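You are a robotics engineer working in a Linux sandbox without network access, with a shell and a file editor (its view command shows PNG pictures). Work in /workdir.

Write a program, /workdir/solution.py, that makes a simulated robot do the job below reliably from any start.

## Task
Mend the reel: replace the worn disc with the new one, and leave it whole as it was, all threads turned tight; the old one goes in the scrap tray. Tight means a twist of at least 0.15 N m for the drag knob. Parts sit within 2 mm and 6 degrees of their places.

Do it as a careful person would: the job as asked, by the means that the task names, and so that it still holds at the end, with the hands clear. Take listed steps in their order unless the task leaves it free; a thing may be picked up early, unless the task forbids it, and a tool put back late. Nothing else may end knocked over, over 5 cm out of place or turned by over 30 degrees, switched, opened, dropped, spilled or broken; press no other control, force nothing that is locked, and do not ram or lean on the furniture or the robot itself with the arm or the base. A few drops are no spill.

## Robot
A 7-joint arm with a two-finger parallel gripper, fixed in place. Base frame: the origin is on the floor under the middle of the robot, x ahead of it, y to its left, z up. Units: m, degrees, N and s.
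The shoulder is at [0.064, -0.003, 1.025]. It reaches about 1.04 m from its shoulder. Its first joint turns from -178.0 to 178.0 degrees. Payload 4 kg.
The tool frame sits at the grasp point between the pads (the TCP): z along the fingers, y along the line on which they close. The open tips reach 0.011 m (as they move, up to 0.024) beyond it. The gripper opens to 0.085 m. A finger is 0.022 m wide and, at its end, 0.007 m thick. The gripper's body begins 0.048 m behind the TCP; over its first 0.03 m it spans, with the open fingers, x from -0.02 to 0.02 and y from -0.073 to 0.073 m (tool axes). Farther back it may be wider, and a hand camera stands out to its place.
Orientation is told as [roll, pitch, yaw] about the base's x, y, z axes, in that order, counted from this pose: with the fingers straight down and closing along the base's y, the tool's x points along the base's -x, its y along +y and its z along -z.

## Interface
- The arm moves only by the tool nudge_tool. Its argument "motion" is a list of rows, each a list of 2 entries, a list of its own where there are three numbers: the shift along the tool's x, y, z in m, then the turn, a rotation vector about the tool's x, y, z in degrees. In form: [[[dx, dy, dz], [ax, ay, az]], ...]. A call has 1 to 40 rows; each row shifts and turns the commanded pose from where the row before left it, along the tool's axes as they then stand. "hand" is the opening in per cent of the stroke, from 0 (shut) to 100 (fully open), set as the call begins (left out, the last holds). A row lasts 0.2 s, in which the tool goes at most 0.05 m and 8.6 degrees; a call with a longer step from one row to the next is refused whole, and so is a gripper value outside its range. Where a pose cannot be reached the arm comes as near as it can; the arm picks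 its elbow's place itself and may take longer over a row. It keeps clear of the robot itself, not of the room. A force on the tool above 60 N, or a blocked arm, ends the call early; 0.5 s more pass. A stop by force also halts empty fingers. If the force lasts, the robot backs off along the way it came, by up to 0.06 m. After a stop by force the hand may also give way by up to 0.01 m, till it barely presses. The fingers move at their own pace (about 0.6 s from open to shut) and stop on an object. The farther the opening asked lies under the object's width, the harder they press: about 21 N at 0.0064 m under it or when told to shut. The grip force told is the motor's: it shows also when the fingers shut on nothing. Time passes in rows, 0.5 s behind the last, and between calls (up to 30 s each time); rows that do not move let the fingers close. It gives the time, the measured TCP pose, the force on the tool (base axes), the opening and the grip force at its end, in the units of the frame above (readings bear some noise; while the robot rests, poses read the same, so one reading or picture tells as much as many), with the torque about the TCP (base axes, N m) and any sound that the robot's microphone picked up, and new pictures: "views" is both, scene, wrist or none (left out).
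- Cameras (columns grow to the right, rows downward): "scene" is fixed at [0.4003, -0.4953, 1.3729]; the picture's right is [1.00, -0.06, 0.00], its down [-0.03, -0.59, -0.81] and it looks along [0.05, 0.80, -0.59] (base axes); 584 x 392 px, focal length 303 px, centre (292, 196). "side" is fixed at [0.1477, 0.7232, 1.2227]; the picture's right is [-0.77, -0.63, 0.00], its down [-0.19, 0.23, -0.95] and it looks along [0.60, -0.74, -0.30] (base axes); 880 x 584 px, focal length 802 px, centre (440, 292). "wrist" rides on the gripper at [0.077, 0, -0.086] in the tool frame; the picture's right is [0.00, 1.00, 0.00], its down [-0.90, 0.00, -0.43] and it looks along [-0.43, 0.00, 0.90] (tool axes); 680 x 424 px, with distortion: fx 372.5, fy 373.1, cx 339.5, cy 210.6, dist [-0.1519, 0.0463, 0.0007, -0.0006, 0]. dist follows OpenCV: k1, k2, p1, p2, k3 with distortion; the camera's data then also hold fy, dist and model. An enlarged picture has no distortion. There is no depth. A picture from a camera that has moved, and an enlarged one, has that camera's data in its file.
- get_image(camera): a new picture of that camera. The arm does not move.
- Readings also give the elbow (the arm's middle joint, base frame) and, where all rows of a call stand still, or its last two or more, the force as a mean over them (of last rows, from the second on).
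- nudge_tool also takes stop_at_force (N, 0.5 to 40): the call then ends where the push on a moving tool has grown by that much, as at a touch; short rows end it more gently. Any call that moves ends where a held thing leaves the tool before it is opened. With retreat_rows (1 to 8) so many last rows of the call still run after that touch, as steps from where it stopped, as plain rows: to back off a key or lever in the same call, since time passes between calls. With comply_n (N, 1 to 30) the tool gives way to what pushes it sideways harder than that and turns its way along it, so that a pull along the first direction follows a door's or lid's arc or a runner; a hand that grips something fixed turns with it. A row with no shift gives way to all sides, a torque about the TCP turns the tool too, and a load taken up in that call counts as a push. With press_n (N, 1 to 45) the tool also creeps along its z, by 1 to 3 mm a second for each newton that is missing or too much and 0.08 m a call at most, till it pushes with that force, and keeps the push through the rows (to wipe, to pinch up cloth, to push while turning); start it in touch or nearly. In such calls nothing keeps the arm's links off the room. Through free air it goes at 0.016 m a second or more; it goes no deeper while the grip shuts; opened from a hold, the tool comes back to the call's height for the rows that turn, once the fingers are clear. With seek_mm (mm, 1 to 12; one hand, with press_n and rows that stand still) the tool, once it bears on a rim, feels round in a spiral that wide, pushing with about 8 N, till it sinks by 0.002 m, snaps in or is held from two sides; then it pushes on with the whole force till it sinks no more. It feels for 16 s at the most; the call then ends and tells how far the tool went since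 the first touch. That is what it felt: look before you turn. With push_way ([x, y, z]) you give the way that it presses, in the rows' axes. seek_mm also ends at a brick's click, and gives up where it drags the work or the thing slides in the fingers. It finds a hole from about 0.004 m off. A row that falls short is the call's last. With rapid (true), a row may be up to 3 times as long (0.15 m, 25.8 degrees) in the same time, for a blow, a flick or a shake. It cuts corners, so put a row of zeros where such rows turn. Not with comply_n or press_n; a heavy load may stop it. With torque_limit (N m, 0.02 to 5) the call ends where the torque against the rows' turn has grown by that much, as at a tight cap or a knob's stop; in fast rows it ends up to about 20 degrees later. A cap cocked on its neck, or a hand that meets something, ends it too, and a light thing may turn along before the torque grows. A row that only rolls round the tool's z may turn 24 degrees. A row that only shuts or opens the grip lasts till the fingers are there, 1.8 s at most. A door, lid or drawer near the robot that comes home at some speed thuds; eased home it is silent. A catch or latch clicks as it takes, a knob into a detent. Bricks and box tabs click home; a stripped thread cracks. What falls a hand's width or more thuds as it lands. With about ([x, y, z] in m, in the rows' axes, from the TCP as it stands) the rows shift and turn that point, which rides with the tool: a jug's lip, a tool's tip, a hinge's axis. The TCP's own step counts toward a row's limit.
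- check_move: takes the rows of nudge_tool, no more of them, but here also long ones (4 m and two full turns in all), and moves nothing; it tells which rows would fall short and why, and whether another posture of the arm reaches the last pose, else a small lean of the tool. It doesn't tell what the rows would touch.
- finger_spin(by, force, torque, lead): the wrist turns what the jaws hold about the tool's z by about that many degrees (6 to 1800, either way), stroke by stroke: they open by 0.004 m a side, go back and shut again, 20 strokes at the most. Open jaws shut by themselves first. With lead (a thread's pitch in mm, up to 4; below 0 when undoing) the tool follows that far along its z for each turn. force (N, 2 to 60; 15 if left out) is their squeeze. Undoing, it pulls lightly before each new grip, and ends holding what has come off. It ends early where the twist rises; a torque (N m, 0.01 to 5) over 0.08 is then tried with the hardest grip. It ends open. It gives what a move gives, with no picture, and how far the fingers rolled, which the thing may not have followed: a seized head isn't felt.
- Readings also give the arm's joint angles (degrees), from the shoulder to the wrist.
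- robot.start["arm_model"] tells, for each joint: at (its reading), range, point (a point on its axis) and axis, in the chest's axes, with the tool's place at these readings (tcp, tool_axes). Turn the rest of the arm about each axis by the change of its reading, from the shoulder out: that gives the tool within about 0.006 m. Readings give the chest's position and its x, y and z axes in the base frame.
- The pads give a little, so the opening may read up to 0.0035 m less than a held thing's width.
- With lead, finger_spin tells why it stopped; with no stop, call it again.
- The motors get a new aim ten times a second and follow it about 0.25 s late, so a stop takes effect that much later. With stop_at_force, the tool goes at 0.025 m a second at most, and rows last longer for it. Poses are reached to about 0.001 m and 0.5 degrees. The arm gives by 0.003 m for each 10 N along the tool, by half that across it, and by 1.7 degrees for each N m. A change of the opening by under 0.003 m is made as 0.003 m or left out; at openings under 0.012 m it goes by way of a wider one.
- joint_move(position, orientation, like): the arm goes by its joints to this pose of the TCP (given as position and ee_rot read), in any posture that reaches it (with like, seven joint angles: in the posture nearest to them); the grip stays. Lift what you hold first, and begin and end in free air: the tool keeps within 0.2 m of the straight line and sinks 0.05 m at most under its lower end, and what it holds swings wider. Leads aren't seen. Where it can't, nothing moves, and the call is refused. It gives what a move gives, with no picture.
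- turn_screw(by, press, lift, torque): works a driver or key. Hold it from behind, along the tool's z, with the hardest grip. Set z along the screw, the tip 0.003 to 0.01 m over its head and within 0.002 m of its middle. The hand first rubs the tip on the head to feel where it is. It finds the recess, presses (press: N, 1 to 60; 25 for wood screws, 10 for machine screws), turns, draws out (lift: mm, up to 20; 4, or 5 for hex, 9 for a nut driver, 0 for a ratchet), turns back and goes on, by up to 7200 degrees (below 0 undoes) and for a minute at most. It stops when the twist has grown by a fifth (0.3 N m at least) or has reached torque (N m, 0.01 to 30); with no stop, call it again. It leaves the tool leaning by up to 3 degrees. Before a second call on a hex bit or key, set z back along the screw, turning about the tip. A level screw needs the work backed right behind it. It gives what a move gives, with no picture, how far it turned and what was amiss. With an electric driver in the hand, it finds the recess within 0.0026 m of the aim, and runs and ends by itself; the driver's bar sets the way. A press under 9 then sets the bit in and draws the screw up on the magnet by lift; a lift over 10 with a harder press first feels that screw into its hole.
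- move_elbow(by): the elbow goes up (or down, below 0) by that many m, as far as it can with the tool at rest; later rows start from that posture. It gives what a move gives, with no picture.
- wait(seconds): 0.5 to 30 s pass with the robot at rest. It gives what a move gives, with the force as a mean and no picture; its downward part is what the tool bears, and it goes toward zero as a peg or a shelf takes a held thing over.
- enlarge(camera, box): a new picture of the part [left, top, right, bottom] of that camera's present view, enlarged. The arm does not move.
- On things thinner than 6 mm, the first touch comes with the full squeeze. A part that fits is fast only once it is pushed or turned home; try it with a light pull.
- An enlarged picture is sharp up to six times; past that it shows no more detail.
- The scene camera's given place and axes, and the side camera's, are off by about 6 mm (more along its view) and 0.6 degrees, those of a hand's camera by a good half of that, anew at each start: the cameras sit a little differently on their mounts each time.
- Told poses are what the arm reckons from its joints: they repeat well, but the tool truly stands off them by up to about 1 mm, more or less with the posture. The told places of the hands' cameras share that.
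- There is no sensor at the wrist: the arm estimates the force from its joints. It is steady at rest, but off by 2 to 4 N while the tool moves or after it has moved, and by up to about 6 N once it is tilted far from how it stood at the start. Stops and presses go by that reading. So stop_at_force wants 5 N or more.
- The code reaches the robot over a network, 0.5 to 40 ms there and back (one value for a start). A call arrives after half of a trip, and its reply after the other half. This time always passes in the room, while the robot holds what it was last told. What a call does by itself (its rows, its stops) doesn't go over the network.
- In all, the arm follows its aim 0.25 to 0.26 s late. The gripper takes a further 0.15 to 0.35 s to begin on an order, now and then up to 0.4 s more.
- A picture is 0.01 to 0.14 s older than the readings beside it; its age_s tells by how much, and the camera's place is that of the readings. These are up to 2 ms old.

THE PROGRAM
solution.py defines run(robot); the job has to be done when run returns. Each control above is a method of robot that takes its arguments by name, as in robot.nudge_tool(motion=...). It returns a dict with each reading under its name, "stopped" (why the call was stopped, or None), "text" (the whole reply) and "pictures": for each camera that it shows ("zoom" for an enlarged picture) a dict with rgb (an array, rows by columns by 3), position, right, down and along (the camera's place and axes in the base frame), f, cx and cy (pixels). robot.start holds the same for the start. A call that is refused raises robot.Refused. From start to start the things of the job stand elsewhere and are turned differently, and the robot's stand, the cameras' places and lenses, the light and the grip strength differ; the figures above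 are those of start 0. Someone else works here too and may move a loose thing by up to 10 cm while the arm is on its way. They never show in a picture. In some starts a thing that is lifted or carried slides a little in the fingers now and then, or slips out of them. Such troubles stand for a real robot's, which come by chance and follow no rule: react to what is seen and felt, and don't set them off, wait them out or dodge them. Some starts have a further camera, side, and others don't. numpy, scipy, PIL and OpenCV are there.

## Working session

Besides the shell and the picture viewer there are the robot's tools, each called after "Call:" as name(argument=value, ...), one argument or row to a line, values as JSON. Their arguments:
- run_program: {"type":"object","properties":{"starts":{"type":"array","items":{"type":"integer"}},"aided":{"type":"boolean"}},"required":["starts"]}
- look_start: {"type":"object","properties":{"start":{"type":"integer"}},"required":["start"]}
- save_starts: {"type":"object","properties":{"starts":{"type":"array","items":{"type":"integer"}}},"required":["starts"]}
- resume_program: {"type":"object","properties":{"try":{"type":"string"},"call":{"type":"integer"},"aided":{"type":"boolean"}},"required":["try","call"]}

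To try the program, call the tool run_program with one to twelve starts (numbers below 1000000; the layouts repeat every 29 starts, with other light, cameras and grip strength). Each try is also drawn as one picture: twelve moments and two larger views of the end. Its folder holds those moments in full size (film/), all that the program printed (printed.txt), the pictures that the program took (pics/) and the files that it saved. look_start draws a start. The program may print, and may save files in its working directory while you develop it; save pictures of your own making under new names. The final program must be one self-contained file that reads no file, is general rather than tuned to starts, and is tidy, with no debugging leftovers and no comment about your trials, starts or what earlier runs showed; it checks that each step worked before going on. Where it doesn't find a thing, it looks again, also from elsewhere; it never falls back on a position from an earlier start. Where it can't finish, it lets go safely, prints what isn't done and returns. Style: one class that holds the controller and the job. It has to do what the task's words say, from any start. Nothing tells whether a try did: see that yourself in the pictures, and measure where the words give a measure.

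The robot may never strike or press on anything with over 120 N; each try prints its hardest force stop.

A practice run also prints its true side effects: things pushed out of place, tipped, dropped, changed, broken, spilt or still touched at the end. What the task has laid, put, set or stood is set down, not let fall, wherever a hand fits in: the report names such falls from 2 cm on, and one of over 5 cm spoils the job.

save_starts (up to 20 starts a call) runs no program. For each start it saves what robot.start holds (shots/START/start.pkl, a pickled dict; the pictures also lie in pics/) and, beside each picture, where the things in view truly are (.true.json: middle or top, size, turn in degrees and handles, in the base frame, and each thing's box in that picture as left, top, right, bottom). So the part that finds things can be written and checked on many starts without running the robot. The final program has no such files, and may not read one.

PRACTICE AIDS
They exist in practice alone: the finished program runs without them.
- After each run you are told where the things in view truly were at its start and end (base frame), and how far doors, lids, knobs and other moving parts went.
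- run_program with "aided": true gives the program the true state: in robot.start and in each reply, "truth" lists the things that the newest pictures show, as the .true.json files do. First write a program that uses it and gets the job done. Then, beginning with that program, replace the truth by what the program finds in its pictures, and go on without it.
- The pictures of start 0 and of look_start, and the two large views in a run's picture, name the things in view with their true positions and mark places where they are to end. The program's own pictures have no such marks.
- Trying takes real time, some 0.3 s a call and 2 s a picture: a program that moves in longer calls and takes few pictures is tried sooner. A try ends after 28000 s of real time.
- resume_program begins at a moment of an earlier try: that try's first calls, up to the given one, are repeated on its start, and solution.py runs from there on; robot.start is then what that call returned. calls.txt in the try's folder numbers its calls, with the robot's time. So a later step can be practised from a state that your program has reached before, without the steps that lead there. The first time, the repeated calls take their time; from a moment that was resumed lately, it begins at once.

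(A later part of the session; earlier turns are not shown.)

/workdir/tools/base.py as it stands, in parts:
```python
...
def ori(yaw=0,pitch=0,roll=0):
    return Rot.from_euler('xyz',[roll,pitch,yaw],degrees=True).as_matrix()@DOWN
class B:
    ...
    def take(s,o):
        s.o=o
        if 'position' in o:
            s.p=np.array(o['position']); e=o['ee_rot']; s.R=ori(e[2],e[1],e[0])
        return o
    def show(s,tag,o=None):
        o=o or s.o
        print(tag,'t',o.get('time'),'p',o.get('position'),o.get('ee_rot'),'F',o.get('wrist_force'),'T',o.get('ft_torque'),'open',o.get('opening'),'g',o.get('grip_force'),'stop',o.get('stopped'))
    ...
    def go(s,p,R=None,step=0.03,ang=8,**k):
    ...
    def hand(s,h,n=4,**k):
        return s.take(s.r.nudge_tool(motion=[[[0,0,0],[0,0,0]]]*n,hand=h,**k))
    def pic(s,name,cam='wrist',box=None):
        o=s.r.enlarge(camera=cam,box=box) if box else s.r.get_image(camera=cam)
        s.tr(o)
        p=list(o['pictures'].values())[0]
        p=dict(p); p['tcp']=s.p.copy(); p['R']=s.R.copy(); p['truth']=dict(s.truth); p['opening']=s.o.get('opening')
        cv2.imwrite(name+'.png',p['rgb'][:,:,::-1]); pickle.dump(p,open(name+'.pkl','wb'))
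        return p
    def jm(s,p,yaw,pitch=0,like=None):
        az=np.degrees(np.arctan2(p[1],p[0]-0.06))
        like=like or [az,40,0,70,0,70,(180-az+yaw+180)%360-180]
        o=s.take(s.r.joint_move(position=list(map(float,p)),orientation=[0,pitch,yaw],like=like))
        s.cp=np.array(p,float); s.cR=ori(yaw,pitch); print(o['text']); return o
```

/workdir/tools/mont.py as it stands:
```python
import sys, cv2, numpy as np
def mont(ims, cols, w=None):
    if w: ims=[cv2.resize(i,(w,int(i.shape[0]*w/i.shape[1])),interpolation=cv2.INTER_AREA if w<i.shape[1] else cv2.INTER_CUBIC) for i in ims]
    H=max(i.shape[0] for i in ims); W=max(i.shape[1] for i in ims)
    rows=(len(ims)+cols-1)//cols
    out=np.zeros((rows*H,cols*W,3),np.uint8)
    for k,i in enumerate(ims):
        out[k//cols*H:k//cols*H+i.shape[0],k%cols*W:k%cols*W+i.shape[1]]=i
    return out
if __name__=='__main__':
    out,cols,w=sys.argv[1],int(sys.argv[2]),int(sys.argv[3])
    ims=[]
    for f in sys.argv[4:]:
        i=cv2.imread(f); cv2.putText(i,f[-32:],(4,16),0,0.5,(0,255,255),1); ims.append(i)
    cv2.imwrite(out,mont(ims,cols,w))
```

View /workdir/view/a.png

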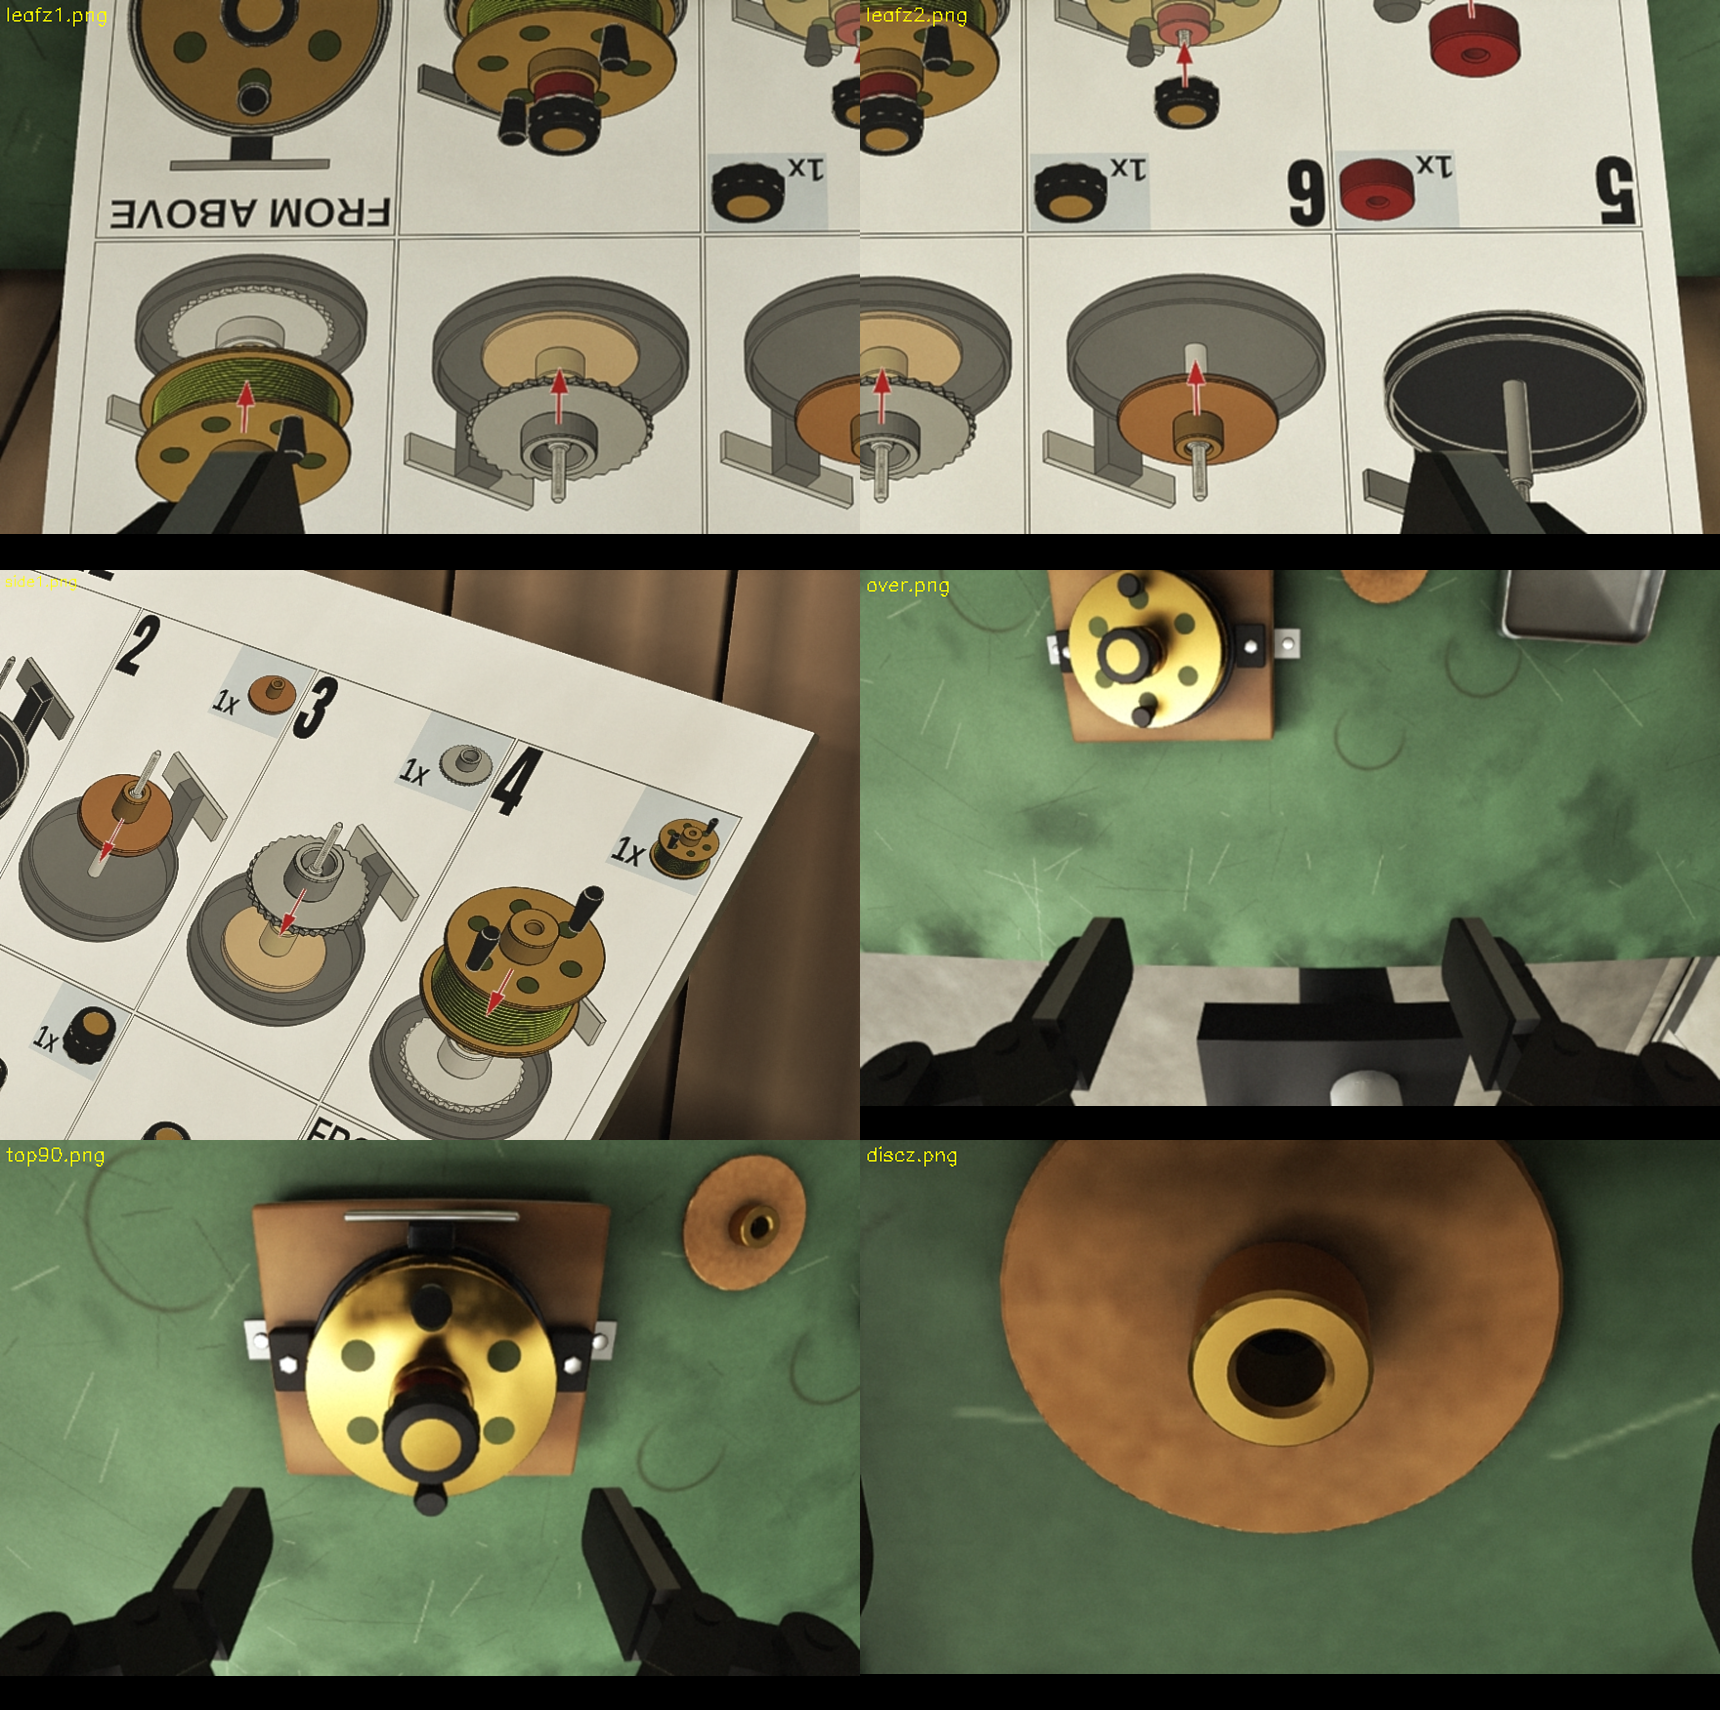

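```bash
cd /workdir; cat tools/base.py > solution.py; cat >> solution.py <<'E'
def run(robot):
    b=B(robot)
    c=np.array(b.truth['drag knob']['centre']); d=np.array(b.truth['new disc']['centre'])
    b.jm([0.55,0.1,1.05],180)
    b.go([c[0],c[1],0.9],hand=60); b.show('a'); 
    b.go([c[0],c[1],0.8605],step=0.01); b.show('a'); b.pic('k0')
    b.hand(35); b.show('grip'); b.pic('k1')
    for i in range(3):
        o=b.take(robot.finger_spin(by=-720,lead=-1.0,force=20,torque=0.6)); print(o['text']); print({k:v for k,v in o.items() if k!='text'})
        b.pic('k2_%d'%i); b.pic('s2_%d'%i,cam='side',box=[360,260,480,360])
        if 'off' in o['text']: break
E
```

```text
(no output)
```

Call:
run_program(
  starts=[1],
  aided=true,
)

```text
start 1: the program ran to its end; ended at 216 s after 15 calls; force stops 0; side effects: none; picture: runs/005_start1/film.png
truly, at the start (base frame, m): new disc middle [0.678, 0.027, 0.739], turned -80.0 degrees; ratchet plate middle [0.61, 0.2, 0.778], turned -90.0 degrees; line spool middle [0.61, 0.2, 0.804], turned -90.0 degrees; drag collar middle [0.61, 0.2, 0.828], turned -90.0 degrees; drag knob middle [0.61, 0.2, 0.843], turned -90.0 degrees; scrap tray top [0.68, -0.13, 0.734], turned -90.0 degrees
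truly, at the end (base frame, m): new disc middle [0.678, 0.027, 0.739], turned -80.0 degrees; ratchet plate middle [0.61, 0.2, 0.778], turned -90.0 degrees; line spool middle [0.61, 0.2, 0.804], turned -90.0 degrees; drag collar middle [0.61, 0.2, 0.828], turned -90.0 degrees; drag knob middle [0.61, 0.2, 0.849], turned -90.0 degrees; worn disc middle [0.61, 0.2, 0.775], turned -90.0 degrees; scrap tray top [0.68, -0.13, 0.734], turned -90.0 degrees; scrap tray middle [0.68, -0.13, 0.741], turned -90.0 degrees; leaflet middle [0.979, 0.153, 0.863], turned -89.0 degrees
 [0.68, -0.13, 0.734], 'size': [0.12, 0.11], 'yaw': -90.0}, {'name': 'scrap tray', 'centre': [0.68, -0.13, 0.741], 'size': [0.13, 0.12, 0.022], 'yaw': -90.0, 'tilt': 0, 'foot_top_z': [0.73, 0.752]}, {'name': 'leaflet', 'centre': [0.979, 0.153, 0.863], 'size': [0.42, 0.193, 0.265], 'yaw': -89.0, 'tilt': 0, 'foot_top_z': [0.73, 0.995]}], 'pictures': {}}
time: 215.7
position: [0.61, 0.1997, 0.8669]
ee_rot: [-0.1, -0.3, 0.5]
wrist_force: [0.0, -0.8, -0.1]
mean force: [0.18, -0.87, -0.15]
ft_torque: [0.15, 0.08, -0.16]
opening: 0.0507
grip_force: 0.2
joint angles: [1.4, 52.3, -39.7, 69.6, 33.0, 68.9, 139.2]
elbow: [0.3903, 0.001, 1.2851]
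chest position: [-0.0001, -0.0001, 1.025]
chest axes: [[1.0, 0.0, 0.0], [0.0, 1.0, 0.0], [0.0, 0.0, 1.0]]
fingers rolled: -720.0
strokes: 5
{'stopped': None, 'time': 215.7, 'position': [0.61, 0.1997, 0.8669], 'ee_rot': [-0.1, -0.3, 0.5], 'wrist_force': [0.0, -0.8, -0.1], 'mean force': [0.18, -0.87, -0.15], 'ft_torque': [0.15, 0.08, -0.16], 'opening': 0.0507, 'grip_force': 0.2, 'joint angles': [1.4, 52.3, -39.7, 69.6, 33.0, 68.9, 139.2], 'elbow': [0.3903, 0.001, 1.2851], 'chest position': [-0.0001, -0.0001, 1.025], 'chest axes': [[1.0, 0.0, 0.0], [0.0, 1.0, 0.0], [0.0, 0.0, 1.0]], 'fingers rolled': -720.0, 'strokes': 5, 'truth': [{'name': 'new disc', 'centre': [0.678, 0.027, 0.739], 'size': [0.072, 0.068, 0.018], 'yaw': -80.0, 'tilt': 0, 'foot_top_z': [0.73, 0.747]}, {'name': 'ratchet plate', 'centre': [0.61, 0.2, 0.778], 'size': [0.08, 0.076, 0.016], 'yaw': -90.0, 'tilt': 0, 'foot_top_z': [0.77, 0.786]}, {'name': 'line spool', 'centre': [0.61, 0.2, 0.804], 'size': [0.106, 0.101, 0.053], 'yaw': -90.0, 'tilt': 0, 'foot_top_z': [0.778, 0.831]}, {'name': 'drag collar', 'centre': [0.61, 0.2, 0.828], 'size': [0.028, 0.027, 0.012], 'yaw': -90.0, 'tilt': 0, 'foot_top_z': [0.822, 0.834]}, {'name': 'drag knob', 'centre': [0.61, 0.2, 0.849], 'size': [0.034, 0.034, 0.018], 'yaw': -90.0, 'tilt': 0, 'foot_top_z': [0.84, 0.858]}, {'name': 'worn disc', 'centre': [0.61, 0.2, 0.775], 'size': [0.072, 0.068, 0.018], 'yaw': -90.0, 'tilt': 0, 'foot_top_z': [0.766, 0.783]}, {'name': 'scrap tray', 'top': [0.68, -0.13, 0.734], 'size': [0.12, 0.11], 'yaw': -90.0}, {'name': 'scrap tray', 'centre': [0.68, -0.13, 0.741], 'size': [0.13, 0.12, 0.022], 'yaw': -90.0, 'tilt': 0, 'foot_top_z': [0.73, 0.752]}, {'name': 'leaflet', 'centre': [0.979, 0.153, 0.863], 'size': [0.42, 0.193, 0.265], 'yaw': -89.0,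 'tilt': 0, 'foot_top_z': [0.73, 0.995]}], 'pictures': {}}
```

```bash
cd /workdir/runs/005_start1; grep -v "^{" printed.txt | grep -v chest | cut -c1-250;  python3 ../../tools/mont.py ../../view/a.png 3 560 k0.png k1.png k2_0.png k2_2.png s2_0.png s2_2.png; cat calls.txt
```

```text
time: 6.7
position: [0.55, 0.1001, 1.05]
ee_rot: [0.1, 0.1, 179.9]
wrist_force: [-0.2, -1.4, 0.3]
ft_torque: [0.41, -0.01, -0.13]
opening: 0.0851
grip_force: 0.1
joint angles: [5.1, 27.2, -10.8, 70.7, 5.1, 82.5, -15.5]
elbow: [0.2511, 0.0121, 1.4001]
a t 8.7 p [0.6104, 0.2008, 0.8997] [0.2, 0.0, 179.9] F [-0.8, -0.4, 0.7] T [0.06, -0.01, -0.13] open 0.0511 g 0.0 stop None
a t 10.0 p [0.6107, 0.2001, 0.8604] [0.2, 0.0, 179.9] F [0.1, -0.9, 0.5] T [0.3, 0.27, -0.07] open 0.0511 g 0.1 stop None
grip t 12.0 p [0.6106, 0.1998, 0.8603] [0.2, 0.2, 179.9] F [1.6, -1.8, 1.7] T [0.34, 0.06, -0.17] open 0.034 g 18.0 stop None
time: 73.7
position: [0.6106, 0.1997, 0.8626]
ee_rot: [-0.4, 0.3, 0.3]
wrist_force: [-0.8, -1.0, -0.1]
mean force: [-0.69, -0.98, 0.01]
ft_torque: [0.18, 0.09, -0.06]
opening: 0.0507
grip_force: 0.1
joint angles: [0.4, 54.1, -43.2, 68.7, 36.2, 70.7, 137.3]
elbow: [0.3981, -0.005, 1.2752]
fingers rolled: -720.0
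strokes: 5
time: 144.1
position: [0.6101, 0.1995, 0.8644]
ee_rot: [-0.3, -0.3, 0.3]
wrist_force: [-0.4, -0.1, 0.7]
mean force: [-0.26, 0.13, 0.5]
ft_torque: [0.25, -0.09, -0.07]
opening: 0.0507
grip_force: 0.1
joint angles: [1.4, 52.6, -40.0, 69.7, 33.6, 68.9, 138.5]
elbow: [0.3919, 0.0011, 1.2842]
fingers rolled: -720.0
strokes: 5
time: 215.7
position: [0.61, 0.1997, 0.8669]
ee_rot: [-0.1, -0.3, 0.5]
wrist_force: [0.0, -0.8, -0.1]
mean force: [0.18, -0.87, -0.15]
ft_torque: [0.15, 0.08, -0.16]
opening: 0.0507
grip_force: 0.2
joint angles: [1.4, 52.3, -39.7, 69.6, 33.0, 68.9, 139.2]
elbow: [0.3903, 0.001, 1.2851]
fingers rolled: -720.0
strokes: 5
1 6.7 s joint_move
2 8.7 s nudge_tool
3 10.0 s nudge_tool
4 10.0 s get_image
5 12.0 s nudge_tool
6 12.0 s get_image
7 73.7 s finger_spin
8 73.8 s get_image
9 73.8 s enlarge
10 144.1 s finger_spin
11 144.2 s get_image
12 144.2 s enlarge
13 215.7 s finger_spin
14 215.7 s get_image
15 215.7 s enlarge
```

View /workdir/view/a.png

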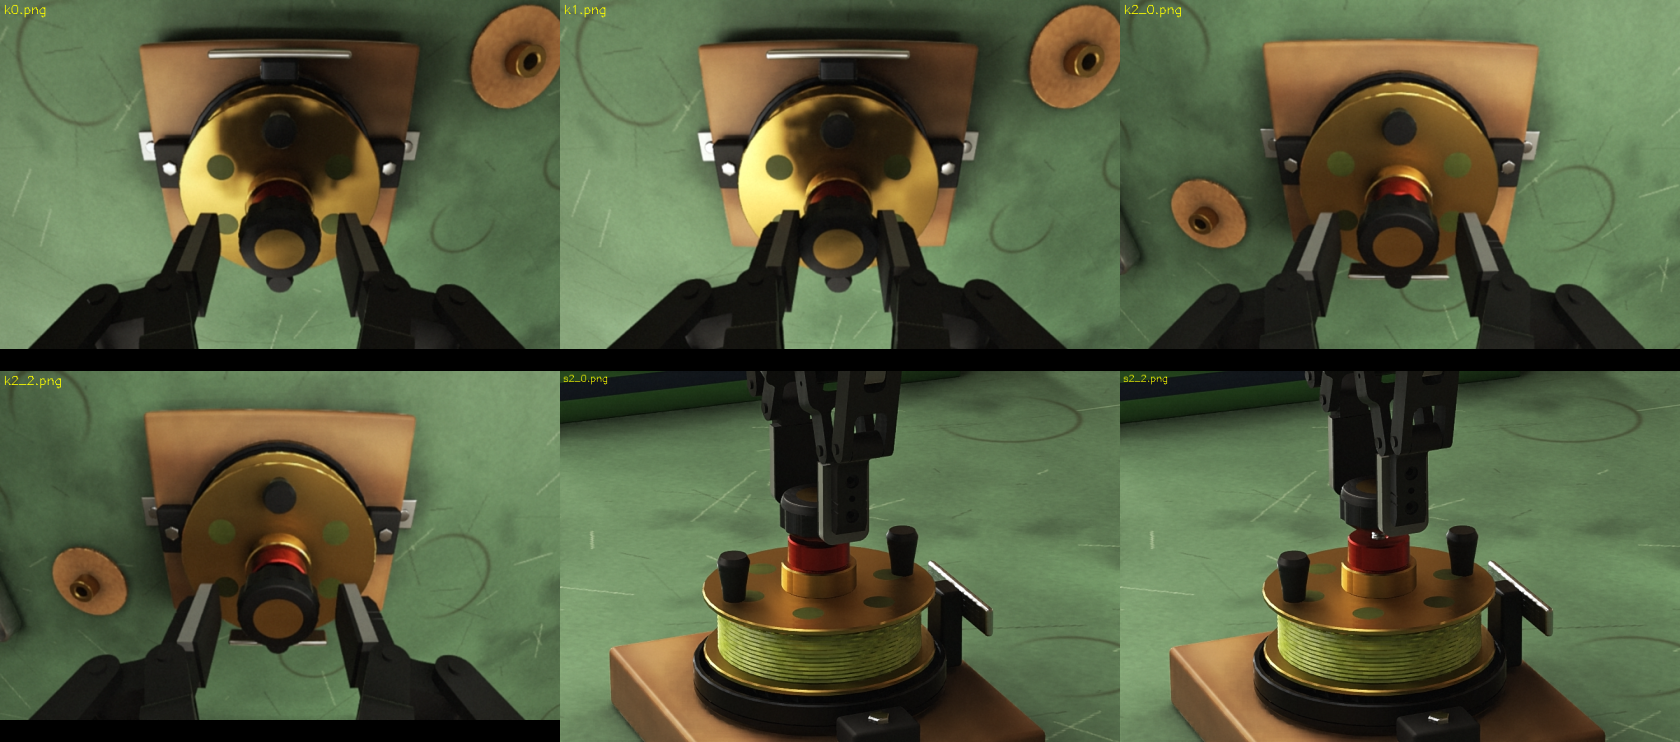

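```bash
cd /workdir; cat tools/base.py > solution.py; cat >> solution.py <<'E'
def run(robot):
    b=B(robot)
    for i in range(4):
        o=b.take(robot.finger_spin(by=-720,lead=-1.0,force=20,torque=0.6)); print(o['text'].split('chest axes')[1][50:]); b.show('spin')
        b.pic('k2_%d'%i); print(b.truth['drag knob'])
        if o['opening']<0.04: break
    b.pic('s2',cam='side',box=[360,260,480,360])
E
```

```text
(no output)
```

Call:
resume_program(
  try="runs/005_start1",
  call=13,
  aided=true,
)

```text
start 1: the program ran to its end; ended at 235 s after 3 calls; force stops 0; side effects: fr knob is still touched; picture: runs/006_start1/film.png
truly, at the start (base frame, m): new disc middle [0.678, 0.027, 0.739], turned -80.0 degrees; ratchet plate middle [0.61, 0.2, 0.778], turned -90.0 degrees; line spool middle [0.61, 0.2, 0.804], turned -90.0 degrees; drag collar middle [0.61, 0.2, 0.828], turned -90.0 degrees; drag knob middle [0.61, 0.2, 0.843], turned -90.0 degrees; scrap tray top [0.68, -0.13, 0.734], turned -90.0 degrees
truly, at the end (base frame, m): new disc middle [0.678, 0.027, 0.739], turned -80.0 degrees; ratchet plate middle [0.61, 0.2, 0.778], turned -90.0 degrees; line spool middle [0.61, 0.2, 0.804], turned -90.0 degrees; drag collar middle [0.61, 0.2, 0.828], turned -90.0 degrees; drag knob middle [0.61, 0.2, 0.854], turned 119.0 degrees; worn disc middle [0.61, 0.2, 0.775], turned -90.0 degrees; scrap tray top [0.68, -0.13, 0.734], turned -90.0 degrees; scrap tray middle [0.68, -0.13, 0.741], turned -90.0 degrees; leaflet middle [0.979, 0.153, 0.863], turned -89.0 degrees
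0]]
fingers rolled: -210.0
strokes: 2
stopped: it has come off its thread and is still held
spin t 235.0 p [0.6097, 0.2001, 0.8727] [0.2, -0.5, 30.2] F [-0.6, -0.1, -0.5] T [-0.03, -0.01, -0.23] open 0.034 g 36.9 stop it has come off its thread and is still held
{'name': 'drag knob', 'centre': [0.61, 0.2, 0.854], 'size': [0.034, 0.034, 0.018], 'yaw': 119.0, 'tilt': 1, 'foot_top_z': [0.845, 0.864]}
```

```bash
cd /workdir; cat tools/base.py > solution.py; cat >> solution.py <<'E'
def run(robot):
    b=B(robot)
    c=np.array([0.61,0.2])
    Y=180
    def looks(tag,xy,z):
        b.go([*xy,z+0.05]); b.pic(tag+'_a'); b.pic(tag+'_az',box=[260,170,420,330])
    def put(tag,xy,z):
        b.go([*b.cp[:2],0.94]); b.pic(tag+'_held'); 
        b.go([*xy,0.94]); b.go([*xy,z+0.006]); b.show(tag+' above')
        b.go([*xy,z-0.004],step=0.002,stop_at_force=6); b.show(tag+' down')
        b.hand(b.o['opening']/0.085*100+16); b.go([*xy,z+0.05]); b.pic(tag+'_put'); print({k:(v.get('centre'),v.get('yaw'),v.get('tilt')) for k,v in b.truth.items()})
        b.go([*xy,0.94])
    def pick(tag,z,w):
        b.go([*c,0.94],hand=(w+0.014)/0.085*100)
        b.go([*c,0.89]); b.pic(tag+'_a'); b.pic(tag+'_az',box=[260,170,420,330]); b.pic(tag+'_side',cam='side',box=[360,260,480,360])
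        b.go([*c,z],step=0.01,stop_at_force=10); b.show(tag+' at')
        b.hand(max(0,(w-0.008)/0.085*100)); b.show(tag+' grip'); b.pic(tag+'_grip')
        b.go([*c,z+0.03],step=0.004); b.show(tag+' lift')
        b.go([*c,0.93],step=0.01); b.show(tag+' lift')
    b.go([*c,0.92],step=0.01)
    b.go([*c,0.94],ori(100)); b.go([*c,0.94],ori(180)); print(b.o['text'])
    put('knob',c+[-0.16,0.06],0.8605-0.104)
    pick('collar',0.8225+0.0245,0.028)
    put('collar',c+[-0.16,-0.03],0.847-0.092)
    pick('spool',0.811+0.0245,0.032)
    put('spool',c+[0.0,0.19],0.8355-0.048)
    pick('plate',0.775+0.0245,0.028)
    put('plate',c+[-0.14,0.18],0.7995-0.040)
    pick('worn',0.7715+0.0245,0.018)
    put('worn',[0.68,-0.13],0.796-0.032)
    b.go([*c,0.94],hand=100)
    b.go([*c,0.89]); b.pic('bare_a'); b.pic('bare_az',box=[260,170,420,330]); b.pic('bare_side',cam='side',box=[360,260,480,360])
E
```

```text
(no output)
```

Call:
resume_program(
  try="runs/006_start1",
  call=14,
  aided=true,
)

```text
start 1: the program ran to its end; ended at 379 s after 97 calls; force stops 0; side effects: none; picture: runs/007_start1/film.png
truly, at the start (base frame, m): new disc middle [0.678, 0.027, 0.739], turned -80.0 degrees; ratchet plate middle [0.61, 0.2, 0.778], turned -90.0 degrees; line spool middle [0.61, 0.2, 0.804], turned -90.0 degrees; drag collar middle [0.61, 0.2, 0.828], turned -90.0 degrees; drag knob middle [0.61, 0.2, 0.843], turned -90.0 degrees; scrap tray top [0.68, -0.13, 0.734], turned -90.0 degrees
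truly, at the end (base frame, m): new disc middle [0.678, 0.027, 0.739], turned -80.0 degrees; ratchet plate middle [0.47, 0.379, 0.738], turned -89.0 degrees; line spool middle [0.61, 0.391, 0.756], turned -89.0 degrees; drag collar middle [0.449, 0.17, 0.736], turned -89.0 degrees; drag knob middle [0.451, 0.26, 0.739], turned 145.0 degrees; worn disc middle [0.593, -0.058, 0.75], turned -106.0 degrees; scrap tray top [0.68, -0.13, 0.734], turned -90.0 degrees; scrap tray middle [0.68, -0.13, 0.741], turned -90.0 degrees; leaflet middle [0.979, 0.153, 0.863], turned -89.0 degrees
nc stopped in row 6: the force on the tool changed by as much as was asked; the commanded pose now lies on the row's line, as far along as the tool got [0.47   0.38   0.7555] [0.4707 0.3798 0.7594]
plate down t 317.3 p [0.4707, 0.3798, 0.7594] [0.2, -0.5, 55.1] F [-0.6, -0.3, 2.0] T [0.25, -0.04, -0.15] open 0.0325 g 37.2 stop stopped in row 6: the force on the tool changed by as much as was asked; the commanded pose now lies on the row's line, as far along as the tool got
{'new disc': ([0.678, 0.027, 0.739], -80.0, 0), 'ratchet plate': ([0.47, 0.379, 0.738], -89.0, 0), 'line spool': ([0.61, 0.391, 0.756], -89.0, 0), 'drag collar': ([0.449, 0.17, 0.736], -89.0, 0), 'drag knob': ([0.451, 0.26, 0.739], 145.0, 0), 'scrap tray': (None, -90.0, None), 'leaflet': ([0.979, 0.153, 0.863], -89.0, 0), 'worn disc': ([0.61, 0.2, 0.775], -90.0, 0), 'wading shoe box': ([0.75, 0.795, 0.785], -92.0, 0)}
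worn at t 330.0 p [0.609, 0.1996, 0.7956] [0.2, -0.5, 55.1] F [-0.5, -0.5, 0.5] T [0.18, 0.02, -0.25] open 0.0315 g 0.0 stop None
worn grip t 331.9 p [0.6094, 0.1993, 0.7956] [0.1, -0.5, 55.1] F [0.9, -1.1, 0.8] T [0.02, -0.11, -0.26] open 0.0207 g 36.4 stop None
worn lift t 334.1 p [0.6094, 0.1995, 0.8237] [0.1, -0.5, 55.1] F [3.2, -0.9, -2.1] T [0.02, -0.17, -0.07] open 0.0207 g 36.4 stop None
worn lift t 336.8 p [0.6091, 0.2005, 0.9297] [0.2, -0.5, 55.1] F [0.2, -0.8, -0.2] T [0.17, 0.09, -0.15] open 0.0207 g 37.2 stop None
   resync None [ 0.68 -0.13  0.94] [0.6117 0.1809 0.9388]
   resync None [ 0.68 -0.13  0.77] [0.6134 0.1651 0.9297]
worn above t 339.2 p [0.6134, 0.1651, 0.9297] [0.2, -0.4, 54.2] F [-0.9, -0.8, -0.4] T [0.21, -0.07, -0.12] open 0.0207 g 37.0 stop None
   resync None [ 0.68 -0.13  0.76] [ 0.5958 -0.0603  0.7948]
worn down t 372.6 p [0.5958, -0.0603, 0.7948] [2.7, 1.4, 37.6] F [-0.4, 0.6, 1.0] T [-0.03, 0.02, -0.06] open 0.0207 g 37.0 stop None
   resync None [ 0.68  -0.13   0.814] [ 0.5965 -0.0603  0.7946]
{'new disc': ([0.678, 0.027, 0.739], -80.0, 0), 'ratchet plate': ([0.47, 0.379, 0.738], -89.0, 0), 'line spool': ([0.61, 0.391, 0.756], -89.0, 0), 'drag collar': ([0.449, 0.17, 0.736], -89.0, 0), 'drag knob': ([0.451, 0.26, 0.739], 145.0, 0), 'scrap tray': ([0.68, -0.13, 0.741], -90.0, 0), 'leaflet': ([0.979, 0.153, 0.863], -89.0, 0), 'worn disc': ([0.593, -0.058, 0.75], -106.0, 21), 'wading shoe box': ([0.75, 0.795, 0.785], -92.0, 0), 'fishing vest box': ([0.75, -0.395, 0.76], -88.0, 0)}
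   resync None [ 0.68 -0.13  0.94] [ 0.5987 -0.0631  0.8022]
```

```bash
cd /workdir; cat runs/006_start1/calls.txt | tail -4; cat runs/007_start1/printed.txt | cut -c1-330
```

```text
13 215.7 s finger_spin
14 235.0 s finger_spin
15 235.0 s get_image
16 235.1 s enlarge
   resync None [0.61 0.2  0.94] [0.6105 0.1991 0.927 ]
   resync None [0.61 0.2  0.94] [0.6102 0.1995 0.9265]
time: 239.1
position: [0.6102, 0.1995, 0.9265]
ee_rot: [0.1, -0.2, 56.1]
wrist_force: [-1.2, -1.1, 1.0]
ft_torque: [0.17, 0.06, -0.11]
opening: 0.034
grip_force: 36.4
joint angles: [-5.4, 79.2, -109.9, 63.9, 88.7, 112.3, 175.5]
elbow: [0.469, -0.053, 1.1091]
out of reach, approached as far as the arm can: row 1 (row 1: joint 7 at its end (1 is at the shoulder); short by 0.001 m and 7.0 degrees)
joints allow a turn about the tool's z of: [350.0, 0.0]
chest position: [-0.0001, -0.0001, 1.025]
chest axes: [[1.0, 0.0, 0.0], [0.0, 1.0, 0.0], [0.0, 0.0, 1.0]]
knob above t 243.7 p [0.4503, 0.26, 0.762] [0.0, -0.2, 56.1] F [-0.9, -0.3, 1.7] T [0.06, -0.08, -0.13] open 0.034 g 36.8 stop None
   resync stopped in row 6: the force on the tool changed by as much as was asked; the commanded pose now lies on the row's line, as far along as the tool got [0.45   0.26   0.7525] [0.4511 0.2598 0.7568]
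knob down t 245.6 p [0.4511, 0.2598, 0.7568] [0.1, -0.2, 56.1] F [-0.1, -0.3, 1.8] T [0.1, 0.2, -0.17] open 0.034 g 36.3 stop stopped in row 6: the force on the tool changed by as much as was asked; the commanded pose now lies on the row's line, as far along as the tool got
{'new disc': ([0.678, 0.027, 0.739], -80.0, 0), 'ratchet plate': ([0.61, 0.2, 0.778], -90.0, 0), 'line spool': ([0.61, 0.2, 0.804], -90.0, 0), 'drag collar': ([0.61, 0.2, 0.828], -90.0, 0), 'drag knob': ([0.451, 0.26, 0.739], 145.0, 0), 'scrap tray': (None, -90.0, None), 'leaflet': ([0.979, 0.153, 0.863], -89.0, 0)}
collar at t 255.7 p [0.6098, 0.2008, 0.8471] [-0.1, -0.4, 56.2] F [-1.0, -0.5, 1.2] T [0.14, 0.04, 0.01] open 0.042 g 0.1 stop None
collar grip t 257.5 p [0.6102, 0.2005, 0.847] [-0.1, -0.4, 56.0] F [2.9, -0.3, 0.8] T [0.03, -0.03, -0.13] open 0.0268 g 35.7 stop None
collar lift t 259.6 p [0.6096, 0.1998, 0.8766] [0.1, -0.3, 56.1] F [-1.1, -1.5, 0.1] T [0.22, -0.2, -0.21] open 0.0268 g 35.8 stop None
collar lift t 261.4 p [0.6094, 0.2, 0.9293] [0.1, -0.3, 56.1] F [-0.4, -0.7, 0.4] T [0.15, 0.06, -0.14] open 0.0268 g 36.2 stop None
collar above t 265.8 p [0.4496, 0.1707, 0.7595] [0.1, -0.3, 56.1] F [-0.3, -1.2, 1.1] T [0.15, 0.15, -0.14] open 0.0268 g 35.3 stop None
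   resync stopped in row 6: the force on the tool changed by as much as was asked; the commanded pose now lies on the row's line, as far along as the tool got [0.45  0.17  0.751] [0.4498 0.1708 0.7549]
collar down t 267.6 p [0.4498, 0.1708, 0.7549] [0.1, -0.4, 56.1] F [0.7, -0.9, 1.4] T [0.15, 0.18, -0.11] open 0.0268 g 35.4 stop stopped in row 6: the force on the tool changed by as much as was asked; the commanded pose now lies on the row's line, as far along as the tool got
{'new disc': ([0.678, 0.027, 0.739], -80.0, 0), 'ratchet plate': ([0.61, 0.2, 0.778], -90.0, 0), 'line spool': ([0.61, 0.2, 0.804], -90.0, 0), 'drag collar': ([0.449, 0.17, 0.736], -89.0, 0), 'drag knob': ([0.451, 0.26, 0.739], 145.0, 0), 'scrap tray': ([0.68, -0.13, 0.741], -90.0, 0), 'leaflet': ([0.979, 0.153, 0.863], -89.0, 0
spool at t 278.3 p [0.6101, 0.1992, 0.8348] [0.0, -0.5, 56.1] F [-0.6, -0.1, 0.8] T [0.14, 0.07, -0.06] open 0.0456 g 0.1 stop None
spool grip t 280.0 p [0.6101, 0.1992, 0.8349] [0.0, -0.5, 56.1] F [-0.4, 0.3, 1.7] T [0.11, 0.03, -0.05] open 0.0325 g 30.2 stop None
spool lift t 282.2 p [0.6098, 0.1996, 0.8655] [0.0, -0.5, 56.1] F [-1.1, -1.1, -1.1] T [0.14, -0.11, 0.0] open 0.0325 g 30.5 stop None
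spool lift t 284.1 p [0.6102, 0.1994, 0.9298] [0.0, -0.4, 56.1] F [-0.3, -0.7, -1.2] T [0.21, 0.11, -0.17] open 0.0325 g 30.1 stop None
   resync None [0.61 0.39 0.94] [0.6105 0.288  0.9377]
spool above t 289.5 p [0.6109, 0.3895, 0.7935] [0.1, -0.3, 55.5] F [0.0, -0.8, -0.1] T [0.27, 0.17, -0.06] open 0.0325 g 30.4 stop None
   resync stopped in row 6: the force on the tool changed by as much as was asked; the commanded pose now lies on the row's line, as far along as the tool got [0.61   0.39   0.7835] [0.6105 0.3901 0.787 ]
spool down t 291.6 p [0.6105, 0.3901, 0.787] [0.0, -0.4, 55.5] F [-0.8, -0.7, 1.3] T [0.24, 0.0, 0.02] open 0.0325 g 29.5 stop stopped in row 6: the force on the tool changed by as much as was asked; the commanded pose now lies on the row's line, as far along as the tool got
{'new disc': ([0.678, 0.027, 0.739], -80.0, 0), 'ratchet plate': ([0.61, 0.2, 0.778], -90.0, 0), 'line spool': ([0.61, 0.391, 0.756], -89.0, 0), 'drag collar': ([0.449, 0.17, 0.736], -89.0, 0), 'drag knob': ([0.451, 0.26, 0.739], 145.0, 0), 'scrap tray': (None, -90.0, None), 'leaflet': ([0.979, 0.153, 0.863], -89.0, 0), 'worn di
   resync None [0.61 0.39 0.94] [0.6103 0.3881 0.863 ]
plate at t 303.9 p [0.6103, 0.2015, 0.7995] [0.2, -0.3, 55.0] F [-0.3, -1.2, 0.5] T [0.3, 0.03, 0.01] open 0.042 g 0.1 stop None
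plate grip t 305.9 p [0.61, 0.2012, 0.7993] [0.1, -0.3, 55.0] F [-0.7, -1.1, 0.1] T [0.38, 0.0, -0.02] open 0.0325 g 36.3 stop None
plate lift t 308.0 p [0.6102, 0.201, 0.8285] [0.1, -0.2, 55.0] F [0.4, -1.2, -2.2] T [0.14, 0.09, -0.09] open 0.0325 g 36.7 stop None
plate lift t 310.8 p [0.6101, 0.1997, 0.9284] [0.2, -0.2, 55.0] F [0.4, -0.9, -1.1] T [0.33, 0.29, -0.1] open 0.0325 g 36.8 stop None
plate above t 315.4 p [0.4701, 0.3794, 0.7643] [0.5, -0.5, 55.1] F [-1.1, -0.7, 0.9] T [0.14, -0.18, -0.17] open 0.0325 g 36.7 stop None
   resync stopped in row 6: the force on the tool changed by as much as was asked; the commanded pose now lies on the row's line, as far along as the tool got [0.47   0.38   0.7555] [0.4707 0.3798 0.7594]
plate down t 317.3 p [0.4707, 0.3798, 0.7594] [0.2, -0.5, 55.1] F [-0.6, -0.3, 2.0] T [0.25, -0.04, -0.15] open 0.0325 g 37.2 stop stopped in row 6: the force on the tool changed by as much as was asked; the commanded pose now lies on the row's line, as far along as the tool got
{'new disc': ([0.678, 0.027, 0.739], -80.0, 0), 'ratchet plate': ([0.47, 0.379, 0.738], -89.0, 0), 'line spool': ([0.61, 0.391, 0.756], -89.0, 0), 'drag collar': ([0.449, 0.17, 0.736], -89.0, 0), 'drag knob': ([0.451, 0.26, 0.739], 145.0, 0), 'scrap tray': (None, -90.0, None), 'leaflet': ([0.979, 0.153, 0.863], -89.0, 0), 'worn 
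worn at t 330.0 p [0.609, 0.1996, 0.7956] [0.2, -0.5, 55.1] F [-0.5, -0.5, 0.5] T [0.18, 0.02, -0.25] open 0.0315 g 0.0 stop None
worn grip t 331.9 p [0.6094, 0.1993, 0.7956] [0.1, -0.5, 55.1] F [0.9, -1.1, 0.8] T [0.02, -0.11, -0.26] open 0.0207 g 36.4 stop None
worn lift t 334.1 p [0.6094, 0.1995, 0.8237] [0.1, -0.5, 55.1] F [3.2, -0.9, -2.1] T [0.02, -0.17, -0.07] open 0.0207 g 36.4 stop None
worn lift t 336.8 p [0.6091, 0.2005, 0.9297] [0.2, -0.5, 55.1] F [0.2, -0.8, -0.2] T [0.17, 0.09, -0.15] open 0.0207 g 37.2 stop None
   resync None [ 0.68 -0.13  0.94] [0.6117 0.1809 0.9388]
   resync None [ 0.68 -0.13  0.77] [0.6134 0.1651 0.9297]
worn above t 339.2 p [0.6134, 0.1651, 0.9297] [0.2, -0.4, 54.2] F [-0.9, -0.8, -0.4] T [0.21, -0.07, -0.12] open 0.0207 g 37.0 stop None
   resync None [ 0.68 -0.13  0.76] [ 0.5958 -0.0603  0.7948]
worn down t 372.6 p [0.5958, -0.0603, 0.7948] [2.7, 1.4, 37.6] F [-0.4, 0.6, 1.0] T [-0.03, 0.02, -0.06] open 0.0207 g 37.0 stop None
   resync None [ 0.68  -0.13   0.814] [ 0.5965 -0.0603  0.7946]
{'new disc': ([0.678, 0.027, 0.739], -80.0, 0), 'ratchet plate': ([0.47, 0.379, 0.738], -89.0, 0), 'line spool': ([0.61, 0.391, 0.756], -89.0, 0), 'drag collar': ([0.449, 0.17, 0.736], -89.0, 0), 'drag knob': ([0.451, 0.26, 0.739], 145.0, 0), 'scrap tray': ([0.68, -0.13, 0.741], -90.0, 0), 'leaflet': ([0.979, 0.153, 0.863], -89.
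   resync None [ 0.68 -0.13  0.94] [ 0.5987 -0.0631  0.8022]
```

```bash
cd /workdir/runs/007_start1; python3 ../../tools/mont.py ../../view/a.png 3 600 collar_az.png spool_az.png plate_az.png collar_side.png spool_side.png plate_side.png worn_az.png worn_side.png worn_grip.png knob_held.png collar_held.png spool_held.png plate_held.png worn_held.png spool_put.png
```

```text
(no output)
```

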